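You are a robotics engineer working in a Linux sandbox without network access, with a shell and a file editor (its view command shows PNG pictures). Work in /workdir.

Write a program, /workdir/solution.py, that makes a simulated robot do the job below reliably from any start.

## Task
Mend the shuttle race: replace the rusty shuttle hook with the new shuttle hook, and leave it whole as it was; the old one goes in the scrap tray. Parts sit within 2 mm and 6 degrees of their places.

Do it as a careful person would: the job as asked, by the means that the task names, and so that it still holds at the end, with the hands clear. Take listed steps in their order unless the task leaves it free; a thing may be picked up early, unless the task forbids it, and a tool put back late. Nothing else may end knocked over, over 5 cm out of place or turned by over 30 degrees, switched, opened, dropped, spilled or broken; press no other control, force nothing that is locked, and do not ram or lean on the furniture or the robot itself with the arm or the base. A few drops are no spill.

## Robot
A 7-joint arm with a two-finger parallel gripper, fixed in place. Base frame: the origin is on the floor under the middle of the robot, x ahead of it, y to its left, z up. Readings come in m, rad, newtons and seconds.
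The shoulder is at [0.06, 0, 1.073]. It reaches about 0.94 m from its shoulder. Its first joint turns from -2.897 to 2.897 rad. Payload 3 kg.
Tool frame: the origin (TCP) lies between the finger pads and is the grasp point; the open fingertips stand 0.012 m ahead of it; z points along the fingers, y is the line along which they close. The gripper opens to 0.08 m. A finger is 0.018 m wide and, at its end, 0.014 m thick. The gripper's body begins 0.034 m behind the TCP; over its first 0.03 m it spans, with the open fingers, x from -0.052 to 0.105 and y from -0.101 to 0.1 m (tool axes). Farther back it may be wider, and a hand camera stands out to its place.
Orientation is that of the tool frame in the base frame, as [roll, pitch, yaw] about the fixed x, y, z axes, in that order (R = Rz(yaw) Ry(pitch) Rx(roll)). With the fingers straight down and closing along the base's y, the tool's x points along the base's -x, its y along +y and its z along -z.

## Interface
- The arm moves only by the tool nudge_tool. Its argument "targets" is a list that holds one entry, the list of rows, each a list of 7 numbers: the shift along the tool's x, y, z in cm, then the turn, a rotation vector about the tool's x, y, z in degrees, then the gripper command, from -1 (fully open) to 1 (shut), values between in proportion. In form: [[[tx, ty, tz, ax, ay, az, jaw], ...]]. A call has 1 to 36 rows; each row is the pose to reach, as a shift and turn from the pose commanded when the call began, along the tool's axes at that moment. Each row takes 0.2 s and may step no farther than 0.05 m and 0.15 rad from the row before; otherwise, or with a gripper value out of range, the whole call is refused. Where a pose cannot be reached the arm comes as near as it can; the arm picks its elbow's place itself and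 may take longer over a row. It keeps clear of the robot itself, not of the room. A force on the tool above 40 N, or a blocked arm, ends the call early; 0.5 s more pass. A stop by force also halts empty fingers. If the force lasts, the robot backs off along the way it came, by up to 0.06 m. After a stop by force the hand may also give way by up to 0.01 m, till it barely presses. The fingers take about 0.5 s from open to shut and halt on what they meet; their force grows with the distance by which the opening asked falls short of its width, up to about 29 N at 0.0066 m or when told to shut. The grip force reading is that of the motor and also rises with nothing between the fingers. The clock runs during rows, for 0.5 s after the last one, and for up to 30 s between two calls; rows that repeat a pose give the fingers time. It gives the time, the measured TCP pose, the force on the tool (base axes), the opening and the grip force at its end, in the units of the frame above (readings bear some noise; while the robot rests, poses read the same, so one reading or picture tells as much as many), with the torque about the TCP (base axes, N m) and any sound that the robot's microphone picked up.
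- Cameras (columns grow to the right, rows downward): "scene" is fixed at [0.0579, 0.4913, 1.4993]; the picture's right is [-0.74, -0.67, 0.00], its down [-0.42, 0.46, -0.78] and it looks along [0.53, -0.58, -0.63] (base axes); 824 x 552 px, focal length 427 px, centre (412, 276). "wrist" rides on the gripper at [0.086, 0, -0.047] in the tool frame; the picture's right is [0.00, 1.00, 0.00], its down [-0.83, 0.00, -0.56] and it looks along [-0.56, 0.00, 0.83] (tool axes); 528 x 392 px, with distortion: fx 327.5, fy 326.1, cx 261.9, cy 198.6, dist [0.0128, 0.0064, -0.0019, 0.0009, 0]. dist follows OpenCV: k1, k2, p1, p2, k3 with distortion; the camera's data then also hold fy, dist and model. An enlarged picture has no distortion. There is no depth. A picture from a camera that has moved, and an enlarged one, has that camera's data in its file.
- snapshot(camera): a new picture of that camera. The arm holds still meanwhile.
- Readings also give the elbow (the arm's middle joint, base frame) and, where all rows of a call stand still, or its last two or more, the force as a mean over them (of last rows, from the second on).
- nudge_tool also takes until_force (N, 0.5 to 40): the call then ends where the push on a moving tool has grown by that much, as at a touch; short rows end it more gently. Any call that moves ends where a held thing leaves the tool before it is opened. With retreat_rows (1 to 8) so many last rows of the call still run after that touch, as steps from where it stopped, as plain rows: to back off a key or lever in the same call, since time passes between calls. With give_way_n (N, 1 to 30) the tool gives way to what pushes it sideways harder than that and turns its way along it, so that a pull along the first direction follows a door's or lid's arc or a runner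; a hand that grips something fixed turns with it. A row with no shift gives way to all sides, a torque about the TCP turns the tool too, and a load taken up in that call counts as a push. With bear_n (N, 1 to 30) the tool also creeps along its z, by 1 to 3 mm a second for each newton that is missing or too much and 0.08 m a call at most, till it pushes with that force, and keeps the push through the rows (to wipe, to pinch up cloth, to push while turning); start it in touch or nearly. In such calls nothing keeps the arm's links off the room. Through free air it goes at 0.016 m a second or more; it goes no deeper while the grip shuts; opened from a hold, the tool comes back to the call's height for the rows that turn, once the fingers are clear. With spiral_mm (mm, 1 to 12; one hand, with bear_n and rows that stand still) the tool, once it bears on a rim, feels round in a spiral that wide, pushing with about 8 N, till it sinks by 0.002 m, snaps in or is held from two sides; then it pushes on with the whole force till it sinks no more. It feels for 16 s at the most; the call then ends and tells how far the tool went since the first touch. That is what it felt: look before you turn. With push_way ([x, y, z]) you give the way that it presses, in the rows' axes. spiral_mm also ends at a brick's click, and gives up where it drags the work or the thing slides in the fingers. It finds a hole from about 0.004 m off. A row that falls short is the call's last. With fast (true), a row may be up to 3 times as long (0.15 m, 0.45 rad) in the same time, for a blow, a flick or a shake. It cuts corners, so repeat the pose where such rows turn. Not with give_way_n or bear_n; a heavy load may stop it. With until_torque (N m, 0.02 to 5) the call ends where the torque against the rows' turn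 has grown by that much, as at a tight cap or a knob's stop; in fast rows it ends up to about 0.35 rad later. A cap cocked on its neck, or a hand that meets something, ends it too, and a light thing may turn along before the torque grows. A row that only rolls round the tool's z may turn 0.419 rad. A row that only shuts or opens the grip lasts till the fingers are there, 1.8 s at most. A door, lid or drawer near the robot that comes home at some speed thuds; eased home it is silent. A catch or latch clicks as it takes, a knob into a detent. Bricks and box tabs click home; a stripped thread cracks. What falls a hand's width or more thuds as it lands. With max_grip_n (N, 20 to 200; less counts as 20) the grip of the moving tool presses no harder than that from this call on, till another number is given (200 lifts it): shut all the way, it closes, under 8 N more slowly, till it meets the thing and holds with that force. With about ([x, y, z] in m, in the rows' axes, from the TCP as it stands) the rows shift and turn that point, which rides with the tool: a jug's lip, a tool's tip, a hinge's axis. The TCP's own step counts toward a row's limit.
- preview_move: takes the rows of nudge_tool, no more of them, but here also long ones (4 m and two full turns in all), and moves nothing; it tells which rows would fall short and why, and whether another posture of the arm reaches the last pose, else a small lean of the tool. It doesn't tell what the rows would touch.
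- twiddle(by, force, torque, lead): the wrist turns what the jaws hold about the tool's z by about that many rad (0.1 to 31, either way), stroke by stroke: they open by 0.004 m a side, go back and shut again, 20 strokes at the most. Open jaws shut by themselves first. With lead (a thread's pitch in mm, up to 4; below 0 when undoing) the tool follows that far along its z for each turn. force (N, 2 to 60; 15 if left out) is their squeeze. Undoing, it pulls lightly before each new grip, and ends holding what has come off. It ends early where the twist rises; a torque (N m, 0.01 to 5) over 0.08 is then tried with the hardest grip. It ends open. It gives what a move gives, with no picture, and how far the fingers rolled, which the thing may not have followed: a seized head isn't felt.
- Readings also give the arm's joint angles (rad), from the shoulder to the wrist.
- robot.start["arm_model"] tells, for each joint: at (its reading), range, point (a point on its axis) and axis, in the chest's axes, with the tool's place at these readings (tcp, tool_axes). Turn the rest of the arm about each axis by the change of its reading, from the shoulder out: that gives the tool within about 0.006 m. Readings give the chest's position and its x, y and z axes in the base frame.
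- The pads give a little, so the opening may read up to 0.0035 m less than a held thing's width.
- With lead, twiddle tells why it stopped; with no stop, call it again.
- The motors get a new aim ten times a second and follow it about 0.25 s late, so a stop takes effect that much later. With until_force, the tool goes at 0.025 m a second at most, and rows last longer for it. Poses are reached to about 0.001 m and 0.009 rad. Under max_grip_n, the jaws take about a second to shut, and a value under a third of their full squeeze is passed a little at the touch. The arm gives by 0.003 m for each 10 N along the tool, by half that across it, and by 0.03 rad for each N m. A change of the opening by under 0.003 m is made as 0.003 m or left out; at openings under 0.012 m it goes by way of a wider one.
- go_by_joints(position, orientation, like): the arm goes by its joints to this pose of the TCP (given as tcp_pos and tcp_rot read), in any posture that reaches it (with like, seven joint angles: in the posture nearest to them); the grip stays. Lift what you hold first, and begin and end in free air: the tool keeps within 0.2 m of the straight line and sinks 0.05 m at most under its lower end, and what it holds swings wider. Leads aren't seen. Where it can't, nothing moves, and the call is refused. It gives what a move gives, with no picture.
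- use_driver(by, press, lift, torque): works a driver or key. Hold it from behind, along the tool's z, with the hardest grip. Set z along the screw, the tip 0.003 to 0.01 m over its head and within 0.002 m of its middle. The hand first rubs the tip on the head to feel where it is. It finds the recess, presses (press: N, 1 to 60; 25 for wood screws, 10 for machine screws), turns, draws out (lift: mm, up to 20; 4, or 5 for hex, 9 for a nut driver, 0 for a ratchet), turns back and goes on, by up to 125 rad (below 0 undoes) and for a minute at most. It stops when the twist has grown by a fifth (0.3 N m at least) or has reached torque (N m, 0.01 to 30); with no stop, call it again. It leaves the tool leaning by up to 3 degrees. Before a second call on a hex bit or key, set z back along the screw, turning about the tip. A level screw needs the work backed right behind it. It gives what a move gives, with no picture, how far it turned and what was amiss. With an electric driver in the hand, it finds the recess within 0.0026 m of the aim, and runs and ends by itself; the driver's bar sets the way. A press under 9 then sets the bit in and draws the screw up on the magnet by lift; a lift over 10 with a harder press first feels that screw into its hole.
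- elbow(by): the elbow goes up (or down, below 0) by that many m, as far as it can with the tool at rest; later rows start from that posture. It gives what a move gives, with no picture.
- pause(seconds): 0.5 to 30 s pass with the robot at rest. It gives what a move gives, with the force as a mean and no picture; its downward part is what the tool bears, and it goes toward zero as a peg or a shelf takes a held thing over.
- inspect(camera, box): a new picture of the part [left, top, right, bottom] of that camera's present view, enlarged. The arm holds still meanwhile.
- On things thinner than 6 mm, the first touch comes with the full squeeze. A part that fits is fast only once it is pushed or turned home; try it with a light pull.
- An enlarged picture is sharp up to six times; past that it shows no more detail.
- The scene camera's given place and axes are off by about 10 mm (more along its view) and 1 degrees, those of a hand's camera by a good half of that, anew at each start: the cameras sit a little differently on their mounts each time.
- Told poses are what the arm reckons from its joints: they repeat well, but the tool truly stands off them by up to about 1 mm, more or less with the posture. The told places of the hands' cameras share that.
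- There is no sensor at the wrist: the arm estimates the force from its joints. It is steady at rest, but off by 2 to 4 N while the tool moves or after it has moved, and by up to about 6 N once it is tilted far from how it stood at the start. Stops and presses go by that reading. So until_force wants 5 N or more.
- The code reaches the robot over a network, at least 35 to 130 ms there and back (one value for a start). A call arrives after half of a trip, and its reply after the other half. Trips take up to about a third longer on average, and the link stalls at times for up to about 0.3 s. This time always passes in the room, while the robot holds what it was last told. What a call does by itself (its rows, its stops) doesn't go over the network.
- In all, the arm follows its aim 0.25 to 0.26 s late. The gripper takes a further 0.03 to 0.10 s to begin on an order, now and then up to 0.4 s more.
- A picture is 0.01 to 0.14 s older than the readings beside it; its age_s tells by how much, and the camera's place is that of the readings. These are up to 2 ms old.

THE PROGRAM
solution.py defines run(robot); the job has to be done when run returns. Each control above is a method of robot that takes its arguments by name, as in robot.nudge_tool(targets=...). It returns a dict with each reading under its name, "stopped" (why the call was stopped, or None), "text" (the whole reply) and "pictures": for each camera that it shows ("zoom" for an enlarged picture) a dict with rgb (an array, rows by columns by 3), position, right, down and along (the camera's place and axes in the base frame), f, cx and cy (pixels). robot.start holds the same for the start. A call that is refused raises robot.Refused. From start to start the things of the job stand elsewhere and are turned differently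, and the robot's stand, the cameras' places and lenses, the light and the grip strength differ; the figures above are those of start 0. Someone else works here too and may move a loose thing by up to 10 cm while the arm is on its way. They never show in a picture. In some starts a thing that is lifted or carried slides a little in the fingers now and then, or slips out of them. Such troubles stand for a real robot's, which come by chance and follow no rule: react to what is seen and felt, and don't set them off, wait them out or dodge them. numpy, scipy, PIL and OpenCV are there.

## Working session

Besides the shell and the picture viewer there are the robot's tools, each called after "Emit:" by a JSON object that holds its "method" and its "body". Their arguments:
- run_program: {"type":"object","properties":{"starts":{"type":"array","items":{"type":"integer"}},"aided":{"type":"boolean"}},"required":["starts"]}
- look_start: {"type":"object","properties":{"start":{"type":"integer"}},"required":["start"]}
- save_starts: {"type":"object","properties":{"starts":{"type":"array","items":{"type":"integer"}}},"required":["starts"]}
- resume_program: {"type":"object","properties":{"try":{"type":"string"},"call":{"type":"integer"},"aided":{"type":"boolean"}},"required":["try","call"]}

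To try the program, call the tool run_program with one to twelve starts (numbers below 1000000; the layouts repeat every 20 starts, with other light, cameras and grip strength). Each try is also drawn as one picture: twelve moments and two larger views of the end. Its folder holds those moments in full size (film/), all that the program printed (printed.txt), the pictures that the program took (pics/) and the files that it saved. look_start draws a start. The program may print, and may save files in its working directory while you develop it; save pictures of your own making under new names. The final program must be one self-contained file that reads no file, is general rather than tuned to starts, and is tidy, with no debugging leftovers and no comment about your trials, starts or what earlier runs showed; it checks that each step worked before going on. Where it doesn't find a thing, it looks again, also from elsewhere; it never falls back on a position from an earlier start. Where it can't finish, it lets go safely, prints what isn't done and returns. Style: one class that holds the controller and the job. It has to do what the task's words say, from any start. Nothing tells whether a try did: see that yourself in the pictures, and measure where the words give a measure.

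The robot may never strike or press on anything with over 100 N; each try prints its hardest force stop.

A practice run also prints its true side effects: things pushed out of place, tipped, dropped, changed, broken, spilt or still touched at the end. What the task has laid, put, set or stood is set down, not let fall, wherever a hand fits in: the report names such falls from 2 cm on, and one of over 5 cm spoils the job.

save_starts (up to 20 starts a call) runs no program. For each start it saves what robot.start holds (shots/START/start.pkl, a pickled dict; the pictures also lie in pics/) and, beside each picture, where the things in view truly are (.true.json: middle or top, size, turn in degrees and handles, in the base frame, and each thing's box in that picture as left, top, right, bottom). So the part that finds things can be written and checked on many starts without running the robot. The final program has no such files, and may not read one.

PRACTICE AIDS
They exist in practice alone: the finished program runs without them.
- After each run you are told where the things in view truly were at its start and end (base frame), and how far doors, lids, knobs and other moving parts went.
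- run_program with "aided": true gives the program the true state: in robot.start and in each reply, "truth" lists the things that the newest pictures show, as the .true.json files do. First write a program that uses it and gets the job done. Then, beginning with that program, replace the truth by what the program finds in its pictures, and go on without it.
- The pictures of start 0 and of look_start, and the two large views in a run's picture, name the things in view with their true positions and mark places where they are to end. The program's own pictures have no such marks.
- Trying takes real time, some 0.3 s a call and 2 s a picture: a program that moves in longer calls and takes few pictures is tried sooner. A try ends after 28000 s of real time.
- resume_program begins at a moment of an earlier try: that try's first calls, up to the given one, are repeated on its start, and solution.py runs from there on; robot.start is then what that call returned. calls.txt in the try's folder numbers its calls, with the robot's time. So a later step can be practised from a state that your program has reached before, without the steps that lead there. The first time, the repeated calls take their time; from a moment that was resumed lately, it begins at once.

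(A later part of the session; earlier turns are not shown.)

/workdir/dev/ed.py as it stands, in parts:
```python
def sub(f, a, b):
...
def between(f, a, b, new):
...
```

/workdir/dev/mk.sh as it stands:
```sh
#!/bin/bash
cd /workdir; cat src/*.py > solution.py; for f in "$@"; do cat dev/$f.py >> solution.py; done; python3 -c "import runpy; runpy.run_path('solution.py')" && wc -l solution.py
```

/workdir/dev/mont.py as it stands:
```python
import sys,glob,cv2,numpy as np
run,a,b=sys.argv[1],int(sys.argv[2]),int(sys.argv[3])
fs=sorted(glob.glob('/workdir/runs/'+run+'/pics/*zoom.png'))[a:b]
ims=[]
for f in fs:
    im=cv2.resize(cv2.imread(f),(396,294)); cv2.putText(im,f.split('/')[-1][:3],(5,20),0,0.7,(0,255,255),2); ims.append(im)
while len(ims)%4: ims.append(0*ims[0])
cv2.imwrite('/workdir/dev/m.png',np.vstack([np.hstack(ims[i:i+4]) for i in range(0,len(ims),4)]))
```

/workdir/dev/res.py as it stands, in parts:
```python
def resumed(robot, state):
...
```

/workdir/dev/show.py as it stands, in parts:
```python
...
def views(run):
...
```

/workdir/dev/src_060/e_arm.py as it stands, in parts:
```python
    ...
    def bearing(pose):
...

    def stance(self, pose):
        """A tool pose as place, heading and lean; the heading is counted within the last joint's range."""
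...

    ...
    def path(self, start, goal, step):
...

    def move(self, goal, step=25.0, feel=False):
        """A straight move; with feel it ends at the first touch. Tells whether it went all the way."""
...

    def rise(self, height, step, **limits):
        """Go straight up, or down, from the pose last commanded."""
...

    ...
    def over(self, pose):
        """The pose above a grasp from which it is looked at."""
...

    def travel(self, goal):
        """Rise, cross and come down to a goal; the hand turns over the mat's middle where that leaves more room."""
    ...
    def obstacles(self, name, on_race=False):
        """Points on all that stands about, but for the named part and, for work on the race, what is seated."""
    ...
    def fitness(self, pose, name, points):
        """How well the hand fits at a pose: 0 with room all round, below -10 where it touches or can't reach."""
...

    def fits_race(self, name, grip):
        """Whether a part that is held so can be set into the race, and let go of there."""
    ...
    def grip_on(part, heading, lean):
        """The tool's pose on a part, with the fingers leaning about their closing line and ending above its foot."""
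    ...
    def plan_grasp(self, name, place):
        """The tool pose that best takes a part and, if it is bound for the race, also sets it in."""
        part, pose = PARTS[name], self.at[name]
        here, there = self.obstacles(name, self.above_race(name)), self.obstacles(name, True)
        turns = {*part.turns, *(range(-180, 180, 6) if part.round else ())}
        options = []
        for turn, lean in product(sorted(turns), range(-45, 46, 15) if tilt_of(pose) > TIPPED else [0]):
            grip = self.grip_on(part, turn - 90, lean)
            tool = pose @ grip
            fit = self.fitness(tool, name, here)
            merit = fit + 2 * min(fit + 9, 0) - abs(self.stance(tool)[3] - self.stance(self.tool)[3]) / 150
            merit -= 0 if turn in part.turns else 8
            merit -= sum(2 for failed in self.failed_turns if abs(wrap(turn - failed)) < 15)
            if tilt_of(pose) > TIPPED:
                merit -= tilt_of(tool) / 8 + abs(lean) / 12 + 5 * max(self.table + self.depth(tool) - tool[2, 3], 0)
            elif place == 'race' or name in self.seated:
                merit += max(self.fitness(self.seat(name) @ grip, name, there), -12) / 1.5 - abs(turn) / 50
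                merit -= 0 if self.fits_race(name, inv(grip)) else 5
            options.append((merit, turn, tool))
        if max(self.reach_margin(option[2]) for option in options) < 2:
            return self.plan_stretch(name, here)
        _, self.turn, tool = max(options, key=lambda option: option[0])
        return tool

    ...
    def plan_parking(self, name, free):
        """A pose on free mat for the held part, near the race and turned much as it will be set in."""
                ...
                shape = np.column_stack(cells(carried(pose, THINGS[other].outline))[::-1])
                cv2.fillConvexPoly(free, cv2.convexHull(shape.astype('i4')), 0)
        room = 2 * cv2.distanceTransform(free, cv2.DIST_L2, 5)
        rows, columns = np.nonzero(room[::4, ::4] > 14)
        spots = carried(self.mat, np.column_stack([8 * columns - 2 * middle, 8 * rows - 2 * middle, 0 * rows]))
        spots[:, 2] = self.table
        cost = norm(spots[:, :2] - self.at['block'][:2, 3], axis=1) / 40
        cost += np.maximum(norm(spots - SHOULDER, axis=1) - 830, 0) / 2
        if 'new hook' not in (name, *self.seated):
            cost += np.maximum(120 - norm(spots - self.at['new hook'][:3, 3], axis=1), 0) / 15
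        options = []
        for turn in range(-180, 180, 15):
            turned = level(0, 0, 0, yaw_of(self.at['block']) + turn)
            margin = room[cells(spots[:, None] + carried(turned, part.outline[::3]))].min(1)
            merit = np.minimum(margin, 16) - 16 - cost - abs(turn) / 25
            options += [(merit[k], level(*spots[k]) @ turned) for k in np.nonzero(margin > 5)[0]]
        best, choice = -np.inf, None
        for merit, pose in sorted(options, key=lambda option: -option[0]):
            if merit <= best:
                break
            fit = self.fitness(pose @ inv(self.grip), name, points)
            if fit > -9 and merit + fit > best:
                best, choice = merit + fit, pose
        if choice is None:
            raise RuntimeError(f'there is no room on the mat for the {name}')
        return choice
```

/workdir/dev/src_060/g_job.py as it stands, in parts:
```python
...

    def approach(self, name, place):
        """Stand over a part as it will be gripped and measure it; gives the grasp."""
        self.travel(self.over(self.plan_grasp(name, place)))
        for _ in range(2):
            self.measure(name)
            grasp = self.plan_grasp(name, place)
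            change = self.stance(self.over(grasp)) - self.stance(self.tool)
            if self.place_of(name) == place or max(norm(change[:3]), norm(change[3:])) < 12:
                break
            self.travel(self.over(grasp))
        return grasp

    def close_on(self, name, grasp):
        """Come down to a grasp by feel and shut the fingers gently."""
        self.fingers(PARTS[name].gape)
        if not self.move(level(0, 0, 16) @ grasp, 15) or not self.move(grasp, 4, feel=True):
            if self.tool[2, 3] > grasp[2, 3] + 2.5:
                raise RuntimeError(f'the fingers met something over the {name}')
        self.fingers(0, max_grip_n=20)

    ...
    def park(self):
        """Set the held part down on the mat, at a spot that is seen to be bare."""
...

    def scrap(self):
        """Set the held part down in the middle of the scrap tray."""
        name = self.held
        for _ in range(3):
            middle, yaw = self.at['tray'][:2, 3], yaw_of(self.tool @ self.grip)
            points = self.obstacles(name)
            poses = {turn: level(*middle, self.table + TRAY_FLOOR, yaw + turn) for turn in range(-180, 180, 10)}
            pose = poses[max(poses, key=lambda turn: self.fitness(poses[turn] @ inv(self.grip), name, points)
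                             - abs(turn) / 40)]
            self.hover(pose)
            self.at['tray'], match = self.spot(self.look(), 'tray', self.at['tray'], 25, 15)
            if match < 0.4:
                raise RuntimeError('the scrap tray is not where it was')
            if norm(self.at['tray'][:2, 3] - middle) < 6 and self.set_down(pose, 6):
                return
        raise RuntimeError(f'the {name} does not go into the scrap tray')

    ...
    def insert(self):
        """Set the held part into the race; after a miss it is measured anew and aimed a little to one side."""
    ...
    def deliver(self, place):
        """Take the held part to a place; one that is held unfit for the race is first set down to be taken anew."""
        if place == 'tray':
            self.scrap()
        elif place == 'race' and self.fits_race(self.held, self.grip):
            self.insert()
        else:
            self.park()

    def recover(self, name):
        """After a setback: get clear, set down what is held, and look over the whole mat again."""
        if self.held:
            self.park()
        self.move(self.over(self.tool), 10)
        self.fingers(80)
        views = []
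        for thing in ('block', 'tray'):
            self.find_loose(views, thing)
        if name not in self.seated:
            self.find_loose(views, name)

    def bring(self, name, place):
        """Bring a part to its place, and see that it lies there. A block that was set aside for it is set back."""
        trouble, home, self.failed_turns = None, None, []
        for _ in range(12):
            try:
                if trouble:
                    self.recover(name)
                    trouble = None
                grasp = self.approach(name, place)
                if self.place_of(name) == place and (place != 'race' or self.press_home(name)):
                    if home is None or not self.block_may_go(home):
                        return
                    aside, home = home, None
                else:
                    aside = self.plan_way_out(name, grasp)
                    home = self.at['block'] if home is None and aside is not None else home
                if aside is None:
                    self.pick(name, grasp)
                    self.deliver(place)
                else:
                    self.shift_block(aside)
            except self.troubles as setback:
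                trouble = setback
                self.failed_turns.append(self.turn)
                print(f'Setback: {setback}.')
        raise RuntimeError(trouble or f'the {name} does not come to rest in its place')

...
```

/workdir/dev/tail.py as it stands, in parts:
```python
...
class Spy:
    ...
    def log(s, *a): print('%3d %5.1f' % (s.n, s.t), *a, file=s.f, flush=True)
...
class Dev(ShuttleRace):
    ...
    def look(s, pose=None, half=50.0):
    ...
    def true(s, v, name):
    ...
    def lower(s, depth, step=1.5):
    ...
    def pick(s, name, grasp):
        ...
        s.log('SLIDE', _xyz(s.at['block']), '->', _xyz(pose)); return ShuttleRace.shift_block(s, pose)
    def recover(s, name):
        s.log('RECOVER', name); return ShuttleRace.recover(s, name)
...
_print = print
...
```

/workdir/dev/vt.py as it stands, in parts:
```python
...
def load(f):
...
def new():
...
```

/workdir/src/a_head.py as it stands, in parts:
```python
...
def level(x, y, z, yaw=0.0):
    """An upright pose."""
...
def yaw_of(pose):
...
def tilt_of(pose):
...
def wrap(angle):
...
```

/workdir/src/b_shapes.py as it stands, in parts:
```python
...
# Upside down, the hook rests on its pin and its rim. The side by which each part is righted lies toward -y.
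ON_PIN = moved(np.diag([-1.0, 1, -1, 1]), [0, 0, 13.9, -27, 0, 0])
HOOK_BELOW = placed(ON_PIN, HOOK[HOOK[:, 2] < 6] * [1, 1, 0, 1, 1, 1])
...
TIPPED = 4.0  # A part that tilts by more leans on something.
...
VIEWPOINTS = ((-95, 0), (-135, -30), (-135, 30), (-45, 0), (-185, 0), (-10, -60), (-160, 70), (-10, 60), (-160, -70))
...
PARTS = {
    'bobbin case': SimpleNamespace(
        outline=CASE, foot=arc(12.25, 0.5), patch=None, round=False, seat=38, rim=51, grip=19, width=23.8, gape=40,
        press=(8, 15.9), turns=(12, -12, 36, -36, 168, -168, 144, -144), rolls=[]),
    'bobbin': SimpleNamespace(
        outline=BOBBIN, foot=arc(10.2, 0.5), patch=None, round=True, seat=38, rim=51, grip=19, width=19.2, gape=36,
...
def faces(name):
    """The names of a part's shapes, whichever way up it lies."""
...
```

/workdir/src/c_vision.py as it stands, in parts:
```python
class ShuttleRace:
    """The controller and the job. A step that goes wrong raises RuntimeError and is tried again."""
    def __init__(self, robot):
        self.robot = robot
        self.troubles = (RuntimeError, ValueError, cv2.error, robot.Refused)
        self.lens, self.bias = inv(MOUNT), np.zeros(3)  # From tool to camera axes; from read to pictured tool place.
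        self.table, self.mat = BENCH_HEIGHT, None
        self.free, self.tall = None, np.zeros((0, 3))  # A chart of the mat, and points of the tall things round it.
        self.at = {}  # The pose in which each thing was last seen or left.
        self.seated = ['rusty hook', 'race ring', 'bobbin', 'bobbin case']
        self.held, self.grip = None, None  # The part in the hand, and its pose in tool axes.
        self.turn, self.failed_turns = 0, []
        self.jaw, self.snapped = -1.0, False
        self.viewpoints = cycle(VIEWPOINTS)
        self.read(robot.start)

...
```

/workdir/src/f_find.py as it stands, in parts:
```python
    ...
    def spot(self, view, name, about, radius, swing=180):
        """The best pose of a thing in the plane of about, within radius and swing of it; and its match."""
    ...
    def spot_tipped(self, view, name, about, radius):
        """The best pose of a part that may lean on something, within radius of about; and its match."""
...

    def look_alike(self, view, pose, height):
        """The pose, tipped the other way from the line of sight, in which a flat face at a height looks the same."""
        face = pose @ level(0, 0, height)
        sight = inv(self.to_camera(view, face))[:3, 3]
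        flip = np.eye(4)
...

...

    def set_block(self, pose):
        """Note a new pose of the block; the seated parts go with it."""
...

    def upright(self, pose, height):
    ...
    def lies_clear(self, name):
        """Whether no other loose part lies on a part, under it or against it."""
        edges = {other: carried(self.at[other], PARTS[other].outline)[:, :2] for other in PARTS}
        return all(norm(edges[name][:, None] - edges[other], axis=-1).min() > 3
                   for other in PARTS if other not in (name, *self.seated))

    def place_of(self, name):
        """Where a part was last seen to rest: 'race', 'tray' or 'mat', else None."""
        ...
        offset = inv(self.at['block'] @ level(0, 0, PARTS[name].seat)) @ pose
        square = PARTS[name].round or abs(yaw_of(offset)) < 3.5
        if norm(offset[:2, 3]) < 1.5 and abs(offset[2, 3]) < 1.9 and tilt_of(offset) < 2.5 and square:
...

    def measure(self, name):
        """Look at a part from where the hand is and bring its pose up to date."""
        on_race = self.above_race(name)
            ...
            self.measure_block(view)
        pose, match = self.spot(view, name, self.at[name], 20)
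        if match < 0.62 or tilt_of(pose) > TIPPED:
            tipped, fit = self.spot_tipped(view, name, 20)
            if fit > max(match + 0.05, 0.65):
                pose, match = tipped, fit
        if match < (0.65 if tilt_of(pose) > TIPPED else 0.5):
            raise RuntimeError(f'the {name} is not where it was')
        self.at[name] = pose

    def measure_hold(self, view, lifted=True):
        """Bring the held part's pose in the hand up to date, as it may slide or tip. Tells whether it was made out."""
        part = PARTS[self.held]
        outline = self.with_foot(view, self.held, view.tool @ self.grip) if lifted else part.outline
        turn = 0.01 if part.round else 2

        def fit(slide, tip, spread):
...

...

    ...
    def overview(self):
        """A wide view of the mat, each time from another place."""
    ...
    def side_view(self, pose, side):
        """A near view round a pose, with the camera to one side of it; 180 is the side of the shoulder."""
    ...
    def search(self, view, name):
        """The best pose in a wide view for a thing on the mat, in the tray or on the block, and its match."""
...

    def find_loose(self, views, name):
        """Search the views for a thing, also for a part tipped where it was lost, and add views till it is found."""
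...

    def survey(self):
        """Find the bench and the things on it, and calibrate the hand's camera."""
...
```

View /workdir/dev/a.png

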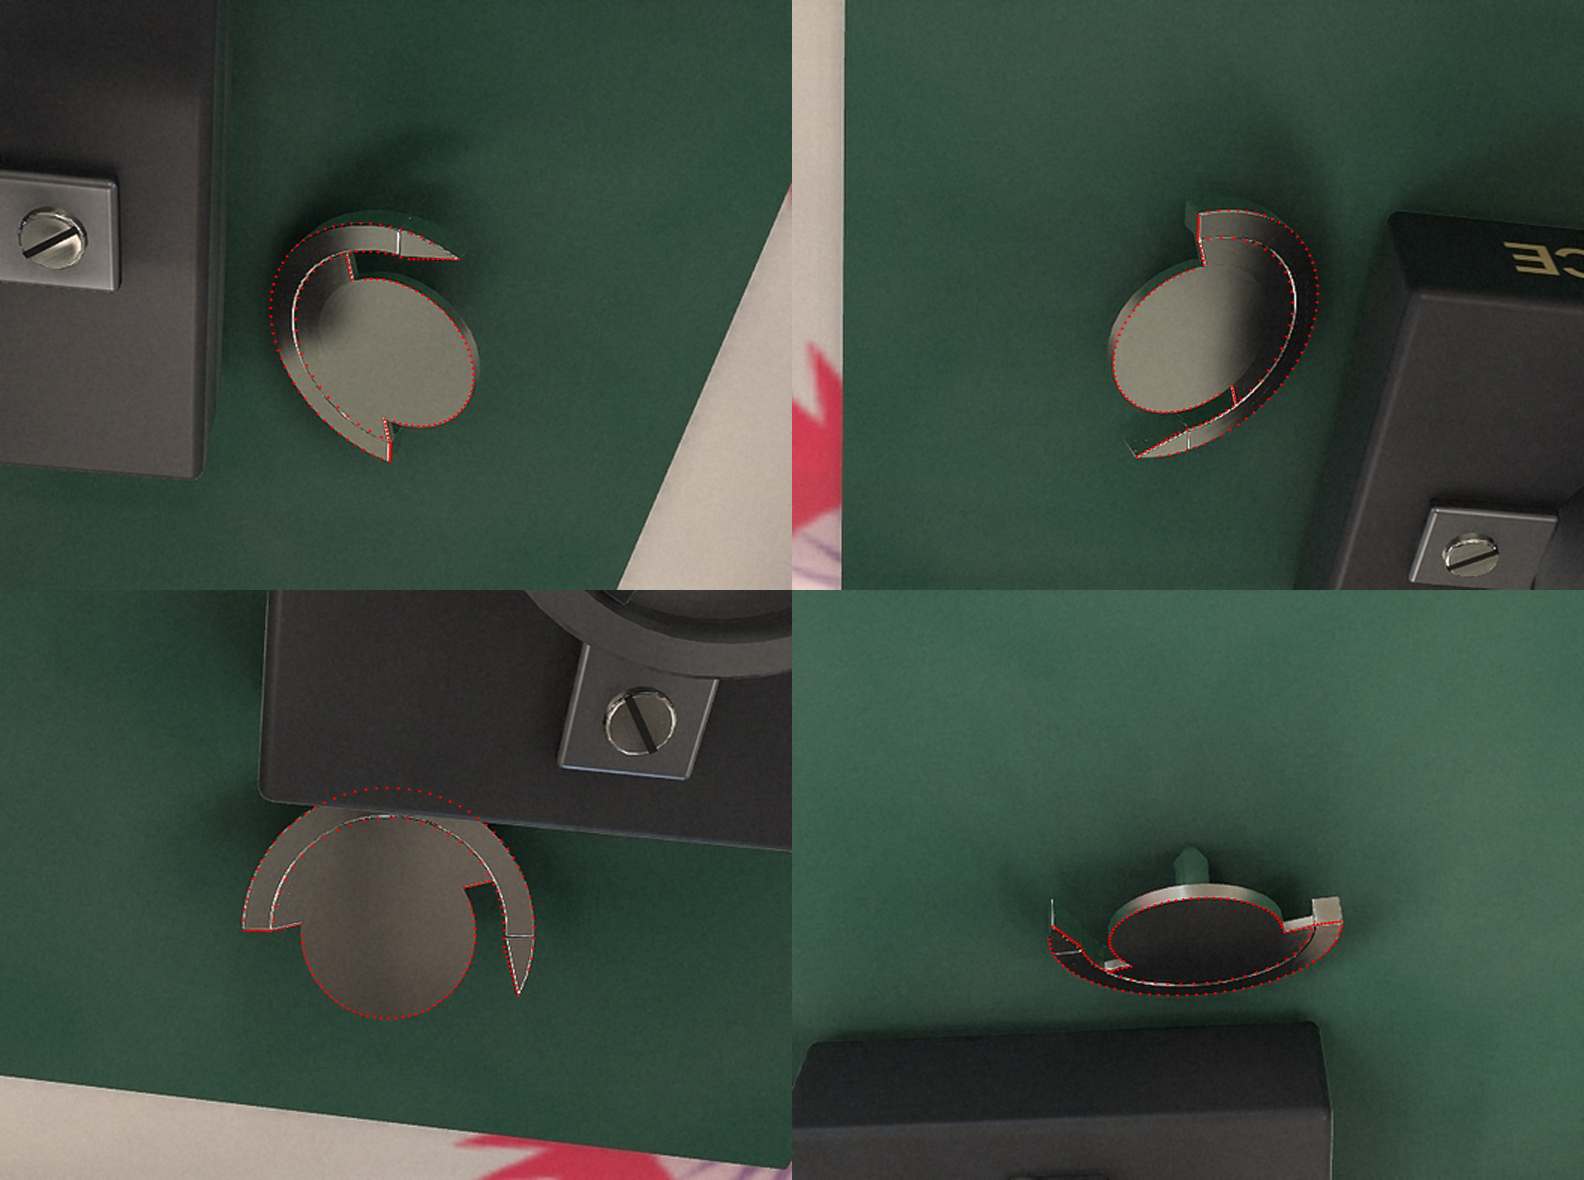

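```bash
cd /workdir && python3 - <<'E'
import sys; sys.path.insert(0,'dev')
from ed import *
sub(B, "[0, 0, 13.9, -27, 0, 0]", "[0, 0, 14.3, -26.4, -5.5, 0]")
sub(C, '''        self.seated = ['rusty hook',''', '''        self.lost = None  # Where a missing part was last known to be.
        self.seated = ['rusty hook',''')
sub(F, '''    def look_alike(self, view, pose, height):''', '''    def spot_fallen(self, view, name, about, radius):
        """Fits of a part that may lean on something or lie upside down: each a pose, its match and the part's shape."""
        upright, *upturned = [name] if name in self.seated else faces(name)
        return [(*self.spot_tipped(view, upright, about, radius), upright),
                *((*self.spot(view, face, self.upright(about, 0), radius), face) for face in upturned)]

    def look_alike(self, view, pose, height):''')
sub(F, '''    def set_block(self, pose):''', '''    def lying(self, name):
        """The name of a part's shape as it was last seen to lie."""
        return next(face for face in faces(name) if face in self.at)

    def note(self, name, pose):
        """Note a thing's pose, and by its name which way up it lies."""
        self.at = {**{other: self.at[other] for other in self.at if other not in faces(name)}, name: pose}

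    def set_block(self, pose):''')
sub(F, "[:, :2] for other in PARTS}", "[:, :2] for other in PARTS if other in self.at}")
sub(F, "for other in PARTS if other not in (name, *self.seated))", "for other in edges if other not in (name, *self.seated))")
sub(F, "square = PARTS[name].round or abs(yaw_of(offset)) < 3.5", "square = not PARTS[name].rolls and (PARTS[name].round or abs(yaw_of(offset)) < 3.5)")
between(F, "        pose, match = self.spot(view, name, self.at[name], 20)\n", "    def measure_hold(", '''        pose, match = self.spot(view, name, self.at[name], 20)
        fits = [(pose, match, name)]
        if match < 0.62 or tilt_of(pose) > TIPPED or PARTS[name].rolls:
            fits += self.spot_fallen(view, name, self.at[name], 20)
        sure = [fit for fit in fits if fit[1] > (0.65 if tilt_of(fit[0]) > TIPPED else 0.5)]
        if not sure:
            raise RuntimeError(f'the {name} is not where it was')
        pose, _, face = max(sure, key=lambda fit: fit[1] + 0.05 * (fit is fits[0]))
        self.note(face, pose)
        self.lost = None
        return face

''')
sub(F, '''"""Look at a part from where the hand is and bring its pose up to date."""''', '''"""Look at a part from where the hand is and bring its pose up to date; gives the name of its shape."""''')
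between(F, "    def find_loose(self, views, name):", "    def survey(self):", '''    def find_loose(self, views, name, patience=len(VIEWPOINTS)):
        """Search the views for a thing, and add views till it is found.

        Once the patience, a count of views, has run out, a part is also looked for as it may lie after a fall.
        """
        fits = []
        for index in range(len(VIEWPOINTS)):
            if index == len(views):
                views.append(self.overview())
            fits += [(*self.search(views[index], face), face) for face in (faces(name) if index >= patience else [name])]
            if index >= patience:
                near = self.side_view(self.lost, 90 + 90 * (index % 4))
                fits += [(pose, match - 0.05, face) for pose, match, face in self.spot_fallen(near, name, self.lost, 70)]
            pose, match, face = max(fits, key=lambda fit: fit[1])
            if index and match > (0.5 if name == 'block' else 0.62):
                return self.set_block(pose) if name == 'block' else self.note(face, pose)
        raise RuntimeError(f'the {name} was not found')

''')
sub(E, '''        if 'new hook' not in (name, *self.seated):''', '''        if 'new hook' in self.at and 'new hook' not in (name, *self.seated):''')
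sub(E, '''            fit = self.fitness(pose @ inv(self.grip), name, points)
''', '''            fit = min(self.fitness(pose @ hand, name, points) for hand in (inv(self.grip), *part.rolls))
''')
sub(E, "            elif place == 'race' or name in self.seated:", "            elif place == 'race' and not part.rolls or name in self.seated:")
between(G, "    def approach(self, name, place):", "    def close_on(", '''    def approach(self, name, place):
        """Stand over a part as it will be gripped and measure it; gives the name of its shape, and the grasp."""
        self.travel(self.over(self.plan_grasp(name, place)))
        for _ in range(2):
            name = self.measure(name)
            grasp = self.plan_grasp(name, place)
            change = self.stance(self.over(grasp)) - self.stance(self.tool)
            if self.place_of(name) == place or max(norm(change[:3]), norm(change[3:])) < 12:
                break
            self.travel(self.over(grasp))
        return name, grasp

''')
sub(G, '''    def scrap(self):''', '''    def turn_over(self):
        """Right the held part on a roomy spot, by quarter turns from a hand that leans back to one that leans ahead."""
        name, part = self.held, PARTS[self.held]
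        self.park()
        rolls = [self.at[name] @ hand for hand in part.rolls]
        self.travel(self.over(rolls[0]))
        self.move(level(0, 0, 16) @ rolls[0], 15)
        for take, leave in zip(rolls[::2], rolls[1::2]):
            self.move(take, 4, feel=True)
            self.fingers(0, max_grip_n=20)
            if self.opening < part.width - 3:
                break
            self.rise(15, 3)
            self.move(level(0, 0, 15) @ leave)
            self.lower(19)
            self.fingers(part.width + 5)
        self.fingers(part.gape)
        self.move(self.over(self.tool), 10)
        self.note(faces(name)[0], self.at[name])

    def scrap(self):''')
sub(G, '''        elif place == 'race' and self.fits_race(self.held, self.grip):''', '''        elif place == 'race' and PARTS[self.held].rolls:
            self.turn_over()
        elif place == 'race' and self.fits_race(self.held, self.grip):''')
sub(G, '''        if name not in self.seated:
            self.find_loose(views, name)
''', '''        if name not in self.seated:
            misled = self.lost is not None
            self.lost = self.lost if misled else self.at[name]
            self.find_loose(views, name, patience=0 if misled else 2)
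''')
sub(G, '''                    self.recover(name)
                    trouble = None
                grasp = self.approach(name, place)
''', '''                    self.recover(self.lying(name))
                    trouble = None
                name, grasp = self.approach(self.lying(name), place)
''')
sub(T, '''    def recover(s, name):''', '''    def turn_over(s):
        s.log('TURN', s.held); ShuttleRace.turn_over(s)
    def recover(s, name):''')
E
cat > dev/e16.py <<'E'


def run(robot):
    s = resumed(robot, '063_start231/state.pkl')
    s.at['new hook'] = level(137, 782, s.table); s.at['race ring'] = level(240, 496, s.table); s.at['bobbin case'] = level(205, 698, s.table)
    fingers = s.fingers
    def spy_fingers(opening, **k):
        fingers(opening, **k)
        if s.watch:
            v = s.look(s.tool @ level(0, 0, 5), 50); s.log('   STATE', s.true(v, s.watch))
    s.fingers = spy_fingers; s.watch = None
    for name in ('bobbin case', 'race ring', 'new hook'):
        try:
            s.failed_turns = []
            face, grasp = s.approach(s.lying(name), 'race'); _print(face)
            s.pick(face, grasp); s.watch = name; s.turn_over(); s.watch = None
            face, grasp = s.approach(s.lying(name), 'mat'); _print('->', face, s.place_of(face))
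        except Exception:
            s.log(traceback.format_exc()); _print(traceback.format_exc()[-400:]); s.watch = None
            if s.held: break
    pickle.dump({k: getattr(s, k) for k in ('lens', 'table', 'at', 'seated', 'mat', 'free', 'tall', 'bias')}, open('state.pkl', 'wb'))
    pickle.dump(dict(meta=s.meta, mat=s.mat, free=s.free, tall=s.tall, lens=s.lens, table=s.table), open('meta.pkl', 'wb'))
E
dev/mk.sh tail res e16; tail -1 runs/063_start231/calls.txt
```

```text
1468 solution.py
223 370.6 s inspect
```

Emit:
{"method": "resume_program", "body": {"try": "063_start231", "call": 223, "aided": true}}

```text
start 231: the program ran to its end; ended at 492 s after 54 calls; force stops 0; side effects: race ring is still touched; picture: runs/064_start231/film.png
truly, at the start (base frame, m): race block middle [0.118, 0.701, 0.804], turned 93.0 degrees; new shuttle hook middle [0.253, 0.655, 0.784], turned -87.0 degrees; race ring middle [0.118, 0.701, 0.816], turned 93.0 degrees; bobbin case middle [0.106, 0.7, 0.823], turned 93.0 degrees; rusty shuttle hook middle [0.114, 0.7, 0.82], turned 93.0 degrees; race scrap top [0.151, 0.547, 0.781], turned -31.0 degrees; scrap tray middle [0.151, 0.547, 0.787], turned -31.0 degrees
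truly, at the end (base frame, m): race block middle [0.118, 0.701, 0.804], turned 93.0 degrees; new shuttle hook middle [0.136, 0.782, 0.782], turned -3.0 degrees; green bobbin middle [0.077, 0.569, 0.783], turned 94.0 degrees; race ring middle [0.239, 0.495, 0.843], turned 26.0 degrees; bobbin case middle [0.24, 0.626, 0.785], turned -81.0 degrees; rusty shuttle hook middle [0.147, 0.545, 0.788], turned 93.0 degrees; race scrap top [0.151, 0.547, 0.781], turned -31.0 degrees; scrap tray middle [0.151, 0.547, 0.787], turned -31.0 degrees; spool rack middle [-0.03, 0.59, 0.798], turned -90.0 degrees
upturned bobbin case
-> bobbin case mat
upturned race ring
                     ~~~~~~~~~~~~~~~~~~~~~^^^
  File "solution.py", line 1163, in turn_over
    self.park()
    ~~~~~~~~~^^
  File "solution.py", line 1147, in park
    pose = self.plan_parking(name, free.copy())
  File "solution.py", line 674, in plan_parking
    raise RuntimeError(f'there is no room on the mat for the {name}')
RuntimeError: there is no room on the mat for the upturned race ring
```

```bash
cd /workdir && sed -n 1,75p runs/064_start231/log.txt | cut -c1-190 | sed -n 14,75p; python3 dev/mont.py 064_start231 -14 1000
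```

```text
  7 398.3    nudge 5 [ 0.55  0.72 16.53 -0.22  0.31 -0.08  0.  ] feel -> [204.  698.4 794.9] F [-1.2, 0.6, 0.2] w 39.5  
  8 400.0    nudge 2 [0. 0. 0. 0. 0. 0. 1.]  -> [204.1 698.4 795.1] F [-1.0, 1.1, 0.3] w 24.3  
  9 400.0   look [203.9 698.1 795.2 y-149.5 t0.1]
  9 400.0  hold 9  upturned bobbin case grip [-0.54 -0.01 17.93] change [-0.25 -0.01 -0.53] [-0.    0.07 -0.05] m 0.60 [204.3 698.3 777.3 y72.6 t0.1] TRUE [227.7 691.2 776.0 y72.0 t179]
 10 401.9    nudge 6 [ 0.02 -0.01 -8.5   0.    0.    0.    1.  ]  -> [203.9 698.6 803.8] F [0.0, 0.1, -1.9] w 24.0  
 11 404.4    nudge 9 [  0.16   0.02 -52.69   0.     0.     0.     1.  ]  -> [204.1 699.  856.3] F [-0.8, 0.8, -1.6] w 24.0  
 11 404.4 TURN upturned bobbin case
 12 415.6    nudge 1 [ 0.    0.   -0.19  0.   -0.    0.    1.  ]  -> [204.  699.1 856.2] F [-0.8, 0.7, -1.5] w 24.0  
 13 421.0    nudge 24 [  15.27  -51.72   -0.46    0.14   -0.11 -141.7     1.  ]  -> [216.9 646.6 857.2] F [0.5, 2.4, -0.1] w 24.0  
 14 423.6    nudge 10 [  8.65  20.59   0.3    0.06  -0.15 -59.34   1.  ]  -> [222.5 625.2 856.9] F [-0.2, 1.4, -0.1] w 24.0  
 15 423.6   look [222.6 624.3 856.7 y51.2 t0.4]
 15 423.6  hold 15  upturned bobbin case grip [-0.47  0.02 17.95] change [0.07 0.03 0.01] [-0.    0.36  0.02] m 0.63 [222.2 623.9 838.8 y-86.8 t0.2] TRUE [196.7 623.4 839.0 y-87.0 t179]
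 15 423.6 SET upturned bobbin case [222.0 624.0 776.9 y-86.7 t0.0] room 11.1 reach 47.9
 16 424.8    nudge 2 [ 0.1  -0.11 26.93 -0.17 -0.02 -0.11  1.  ]  -> [221.9 625.1 829.7] F [0.4, 1.2, 0.9] w 24.0  
 17 426.8    nudge 7 [ 0.32  0.46 30.79  0.11 -0.43  0.35  1.  ] feel -> [222.7 625.3 798.8] F [0.2, 0.3, 1.6] w 24.0  
 18 428.0    nudge 3 [0.02 0.02 4.39 0.   0.   0.   1.  ] feel -> [222.8 624.8 795.3] F [-0.3, 0.6, 1.0] w 24.0  
 18 428.0  lower upturned bobbin case True rel [-80.8 -99.2 -37.6 y179.8 t0.2]
 19 429.2    nudge 2 [0. 0. 0. 0. 0. 0. 0.]  -> [223.  625.2 794.6] F [0.3, 0.4, 0.4] w 40.0  
 20 429.2   look [223.3 624.6 794.6 y51.2 t0.5]
 20 429.2    STATE TRUE [197.7 623.4 776.0 y-87.0 t179]
 21 431.4    nudge 7 [ -0.61  -0.02 -67.36  -0.     0.     0.     0.  ]  -> [223.  624.6 862.4] F [-0.1, 0.3, -1.3] w 40.0  
 22 436.9    nudge 24 [ -2.03  -2.08  -1.84   8.21  19.46 139.15   0.  ]  -> [221.1 624.7 864.3] F [-0.4, -1.1, -0.7] w 40.0  
 23 440.5    nudge 15 [ 0.49  2.37 -1.85  7.38 -8.37 87.28  0.  ]  -> [217.5 624.7 865.1] F [-1.2, -0.1, -0.4] w 40.0  
 24 441.9    nudge 4 [22.06 -0.98 47.25  0.46 -0.1  -0.07  0.  ]  -> [218.3 623.3 813.6] F [-1.3, -0.6, 0.6] w 40.0  
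 25 443.5    nudge 5 [ 7.2   0.89 15.    0.05 -0.1   0.29  0.  ] feel -> [218.3 623.8 796. ] F [0.8, -0.5, -0.4] w 40.0  
 26 445.2    nudge 2 [0. 0. 0. 0. 0. 0. 1.]  -> [218.3 623.8 796.2] F [0.7, -0.6, -0.5] w 24.3  
 27 445.2   look [217.9 623.6 796.2 y-176.9 t25.9]
 27 445.2    STATE TRUE [197.7 622.4 777.0 y-87.0 t179]
 28 447.1    nudge 6 [ -6.56  -0.05 -13.49   0.     0.     0.     1.  ]  -> [218.3 623.6 811.2] F [0.1, 0.4, -3.5] w 24.3  
 29 450.3    nudge 13 [-13.45   0.53   4.59  -0.14  77.9   -0.28   1.  ]  -> [232.1 625.1 813.3] F [-1.2, 0.3, 1.1] w 24.3  
 30 453.6    nudge 13 [-14.95  -0.12  11.72   0.     0.     0.     1.  ] feel -> [232.8 626.1 796. ] F [-0.4, 0.5, 4.9] w 24.3  
 31 454.6    nudge 2 [0.   0.   0.   0.   0.   0.   0.28]  -> [232.1 625.1 793.9] F [-0.3, 1.4, 1.8] w 28.3  
 32 454.6   look [232.0 624.6 794.3 y-177.1 t51.8]
 32 454.6    STATE TRUE [212.7 625.4 777.0 y-87.0 t90]
 33 458.1    nudge 13 [  7.29  -0.33   6.68  -0.16 -77.79  -0.06   0.28] feel -> [222.7 624.9 796.4] F [0.5, 0.0, -1.0] w 28.3  
 34 459.5    nudge 2 [0. 0. 0. 0. 0. 0. 1.]  -> [222.7 624.8 796.3] F [0.8, 0.2, -1.3] w 24.3  
 35 459.5   look [222.4 624.6 796.3 y-176.9 t25.9]
 35 459.5    STATE TRUE [212.7 625.4 777.0 y-87.0 t90]
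 36 461.4    nudge 6 [ -6.54   0.03 -13.5    0.     0.     0.     1.  ]  -> [223.1 624.9 810.5] F [0.4, -1.0, -3.1] w 24.3  
 37 464.5    nudge 12 [-3.63 -0.64  6.9   0.2  69.78 -0.01  1.  ]  -> [229.  624.  806.4] F [-1.9, 0.5, 0.3] w 24.3  
 38 467.3    nudge 13 [-13.2    0.02  13.67   0.     0.     0.     1.  ] feel -> [229.4 624.3 793. ] F [-1.3, 0.6, 1.8] w 24.3 stopped in row 11: the force on the tool changed by as much as 
 39 468.5    nudge 2 [0.   0.   0.   0.   0.   0.   0.28]  -> [229.4 624.2 792.9] F [-1.3, 0.4, 1.3] w 29.3  
 40 468.5   look [229.1 623.8 793.4 y-176.7 t43.8]
 40 468.5    STATE TRUE [227.9 624.1 777.0 y-81.0 t0]
 41 469.9    nudge 2 [0. 0. 0. 0. 0. 0. 0.]  -> [229.4 624.3 792.9] F [-1.3, 0.5, 1.4] w 40.3  
 42 469.9   look [229.1 623.8 793.4 y-176.7 t43.8]
 42 469.9    STATE TRUE [227.9 624.1 777.0 y-81.0 t0]
 43 472.2    nudge 8 [ 48.53  -0.16 -50.54  -0.    -0.     0.     0.  ]  -> [229.  623.8 862.9] F [-1.5, 1.2, -1.6] w 40.3  
 44 474.5    nudge 8 [  3.86   0.8    5.39   4.45 -43.74 -11.23   0.  ]  -> [223.2 624.2 861.9] F [-0.9, 0.3, -0.9] w 40.3  
 45 474.5   look [222.7 623.9 862.3 y-164.9 t0.3]
 45 474.5  spot 45 bobbin case 20 [228.1 623.6 776.7 y-81.2 t0.0] m 0.76  TRUE [227.9 624.1 777.0 y-81.0 t0]
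 46 479.6    nudge 18 [  16.66 -128.02   -0.16    0.25    0.21 -104.87    0.  ]  -> [239.5 496.1 862. ] F [-1.5, 1.6, -0.7] w 40.3  
 47 479.6   look [239.5 495.4 861.8 y-60.1 t0.3]
 47 479.6  spot 47 race ring 20 [240.1 494.7 777.5 y0.0 t0.0] m 0.45  TRUE [240.0 496.0 777.0 y26.0 t180]
 47 479.6  tipped 47 race ring 20 [236.5 501.1 775.8 y18.4 t69.2] m 0.51 TRUE [240.0 496.0 777.0 y26.0 t180]
 47 479.6  spot 47 upturned race ring 20 [240.2 494.5 776.9 y-0.0 t0.0] m 0.71  TRUE [240.0 496.0 777.0 y26.0 t180]
 47 479.6 PICK upturned race ring [240.2 494.5 790.4 y-60.0 t0.0] turn 30 room 15.0 reach 154.0
 48 483.0    nudge 2 [ 0.    0.    0.    0.    0.    0.   -0.85]  -> [239.6 496.2 861.9] F [-1.1, 1.4, -0.5] w 74.2  
 49 484.4    nudge 4 [ 1.46  0.18 55.61 -0.31 -0.06 -0.22 -0.85]  -> [240.8 495.4 806.1] F [-0.1, 1.7, 0.8] w 74.2  
 50 485.8    nudge 4 [ 0.19  0.41 15.81  0.38 -0.12  0.3  -0.85] feel -> [240.4 494.3 790.4] F [-0.6, 0.5, 0.5] w 74.2  
 51 487.4    nudge 2 [0. 0. 0. 0. 0. 0. 1.]  -> [240.4 494.4 790.1] F [-0.8, -0.1, 0.2] w 57.3  
 52 487.4   look [240.2 493.6 790.1 y-60.2 t0.3]
```

View /workdir/dev/m.png

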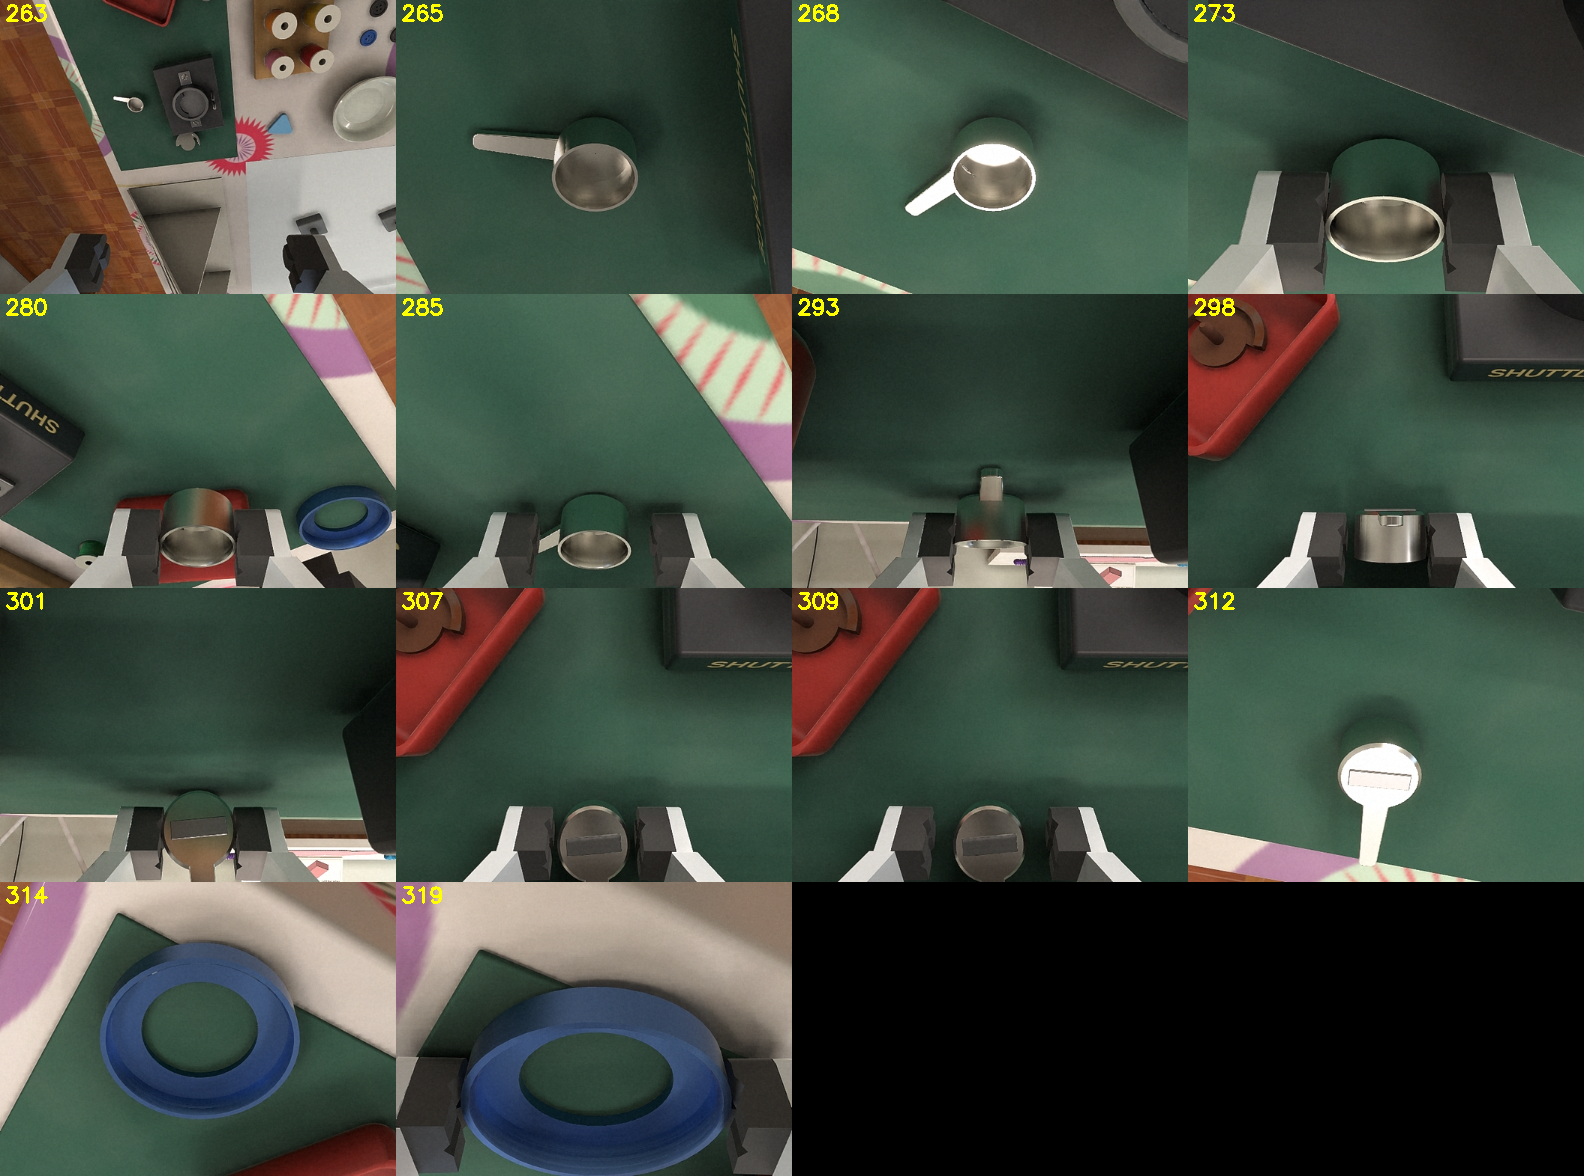

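```bash
cd /workdir && cat > dev/u3.py <<'E'
import sys; sys.path.insert(0,'/workdir/dev')
from vt import *
from multiprocessing import Pool
def job(run):
    fs=sorted(glob.glob(run+'/state*.pkl'),key=lambda f:int(f.split('state')[-1][:-4])); out=[run.split('/')[-1]]
    if len(fs)<8: return ''
    for name,k in (('new hook',3),('race ring',4),('bobbin case',6)):
        s=new(); vars(s).update(pickle.load(open(fs[k],'rb'))); s.held=None; s.opening=40
        up='upturned '+name; s.note(up,s.at[name]); part=PARTS[up]; t=time.time(); res=[]
        for turn in (part.turns[0],):
            s.held=up; s.grip=inv(s.grip_on(part,turn-90,0))
            try:
                p=s.plan_parking(up,s.free.copy()); pts=s.obstacles(up)
                res.append('%s h%.0f'%([round(s.fitness(p@h,up,pts)) for h in part.rolls],wrap(yaw_of(p)-90-s.bearing(p))))
            except RuntimeError: res.append('NONE')
        out.append('%s %s %.0fs'%(name[-4:],' '.join(res),time.time()-t))
    return ' | '.join(out)
with Pool(2) as p:
    for r in p.imap(job,sorted(glob.glob(W+'runs/056*')+glob.glob(W+'runs/061*')+glob.glob(W+'runs/046*'))): print(r)
E
OMP_NUM_THREADS=1 python3 dev/u3.py
```

```text
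046_start209 | hook [0, 0, 0, 0] h82 8s | ring [0, -4, 0, 0] h-24 5s | case [0, 0, 0, 0] h-24 4s
046_start210 | hook [0, 0, 0, 0] h-39 0s | ring [0, -1, 0, 0] h-26 2s | case [0, 0, 0, 0] h-26 2s
046_start211 | hook [0, -8, 0, -7] h-70 9s | ring [-2, 0, -2, 0] h108 5s | case [0, 0, 0, 0] h78 16s
046_start212 | hook [0, 0, 0, 0] h-81 1s | ring [0, 0, 0, 0] h-38 2s | case [0, 0, 0, 0] h-83 3s
046_start213 | hook [0, -1, 0, 0] h-60 2s | ring [0, -6, 0, -6] h-47 5s | case [-1, -2, 0, 0] h-18 7s
046_start214 | hook [0, 0, 0, 0] h-106 2s | ring [0, -1, 0, 0] h-48 3s | case [0, 0, 0, 0] h-92 5s
046_start215 | hook [-5, -4, -4, -8] h-22 6s | ring [0, -4, 0, -2] h-35 4s | case [-3, -2, -2, 0] h-21 10s
046_start216 | hook [0, 0, 0, 0] h71 8s | ring [-2, 0, 0, 0] h69 2s | case [0, 0, 0, 0] h82 10s
046_start217 | hook [-2, -3, -1, -3] h-40 8s | ring [0, 0, 0, 0] h-25 4s | case [0, 0, 0, 0] h-177 9s
046_start218 | hook [0, -1, 0, 0] h-109 2s | ring [0, 0, 0, 0] h96 4s | case [0, -1, 0, 0] h-22 10s
046_start219 | hook [0, -9, 0, -5] h-91 5s | ring [0, 0, 0, 0] h118 4s | case [0, 0, 0, 0] h-17 8s
046_start220 | hook NONE 16s | ring NONE 11s | case [-7, 0, -5, -5] h-26 14s
056_start229 | hook [0, 0, 0, 0] h-23 1s | ring [-2, -4, 0, 0] h-24 5s | case [0, 0, 0, 0] h-24 4s
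056_start230 | hook [0, 0, 0, 0] h-53 1s | ring [0, -3, 0, -1] h-26 3s | case [0, 0, 0, 0] h-27 2s
056_start231 | hook [0, -7, 0, -2] h-70 9s | ring [-4, 0, -4, 0] h108 6s | case [0, 0, 0, 0] h77 13s
056_start232 | hook [0, 0, 0, 0] h-81 1s | ring [0, 0, 0, 0] h-38 2s | case [0, 0, 0, 0] h-84 3s
056_start233 | hook [0, -2, 0, 0] h-60 2s | ring [0, 0, 0, -6] h-32 4s | case [-2, 0, 0, 0] h-18 6s
056_start234 | hook [0, 0, 0, 0] h-106 2s | ring [0, 0, 0, 0] h-62 2s | case [0, 0, 0, 0] h-63 5s
056_start236 | hook [-2, 0, -1, 0] h71 8s | ring [0, -7, 0, -6] h-112 1s | case [0, 0, 0, 0] h81 10s
056_start280 | hook NONE 17s | ring NONE 10s | case [-8, -9, -5, -9] h-26 15s
056_start282 | hook [-9, 0, -9, 0] h107 9s | ring NONE 12s | case [0, 0, 0, 0] h75 11s
056_start300 | hook NONE 16s | ring NONE 10s | case [-8, 0, -6, -1] h-26 14s
056_start302 | hook [-8, 0, -7, -3] h153 8s | ring NONE 11s | case [0, 0, 0, 0] h76 10s
056_start320 | hook NONE 17s | ring NONE 11s | case [-6, 0, -6, -6] h-27 13s
061_start5014 | hook [0, 0, 0, 0] h-106 3s | ring [0, 0, 0, 0] h-49 2s | case [0, 0, 0, 0] h-48 4s
061_start5016 | hook [-1, 0, 0, 0] h71 7s | ring [0, -6, 0, -9] h-112 2s | case [0, 0, 0, 0] h81 10s
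061_start5018 | hook [0, -1, 0, 0] h-109 2s | ring [0, 0, 0, 0] h97 4s | case [0, 0, 0, 0] h160 11s
061_start5019 | hook [0, 0, 0, 0] h149 3s | ring [0, 0, 0, 0] h134 4s | case [0, 0, 0, 0] h-18 8s
061_start5021 | hook [0, -4, 0, -5] h-112 8s | ring [0, 0, 0, 0] h145 6s | case [0, 0, 0, 0] h-21 10s
```

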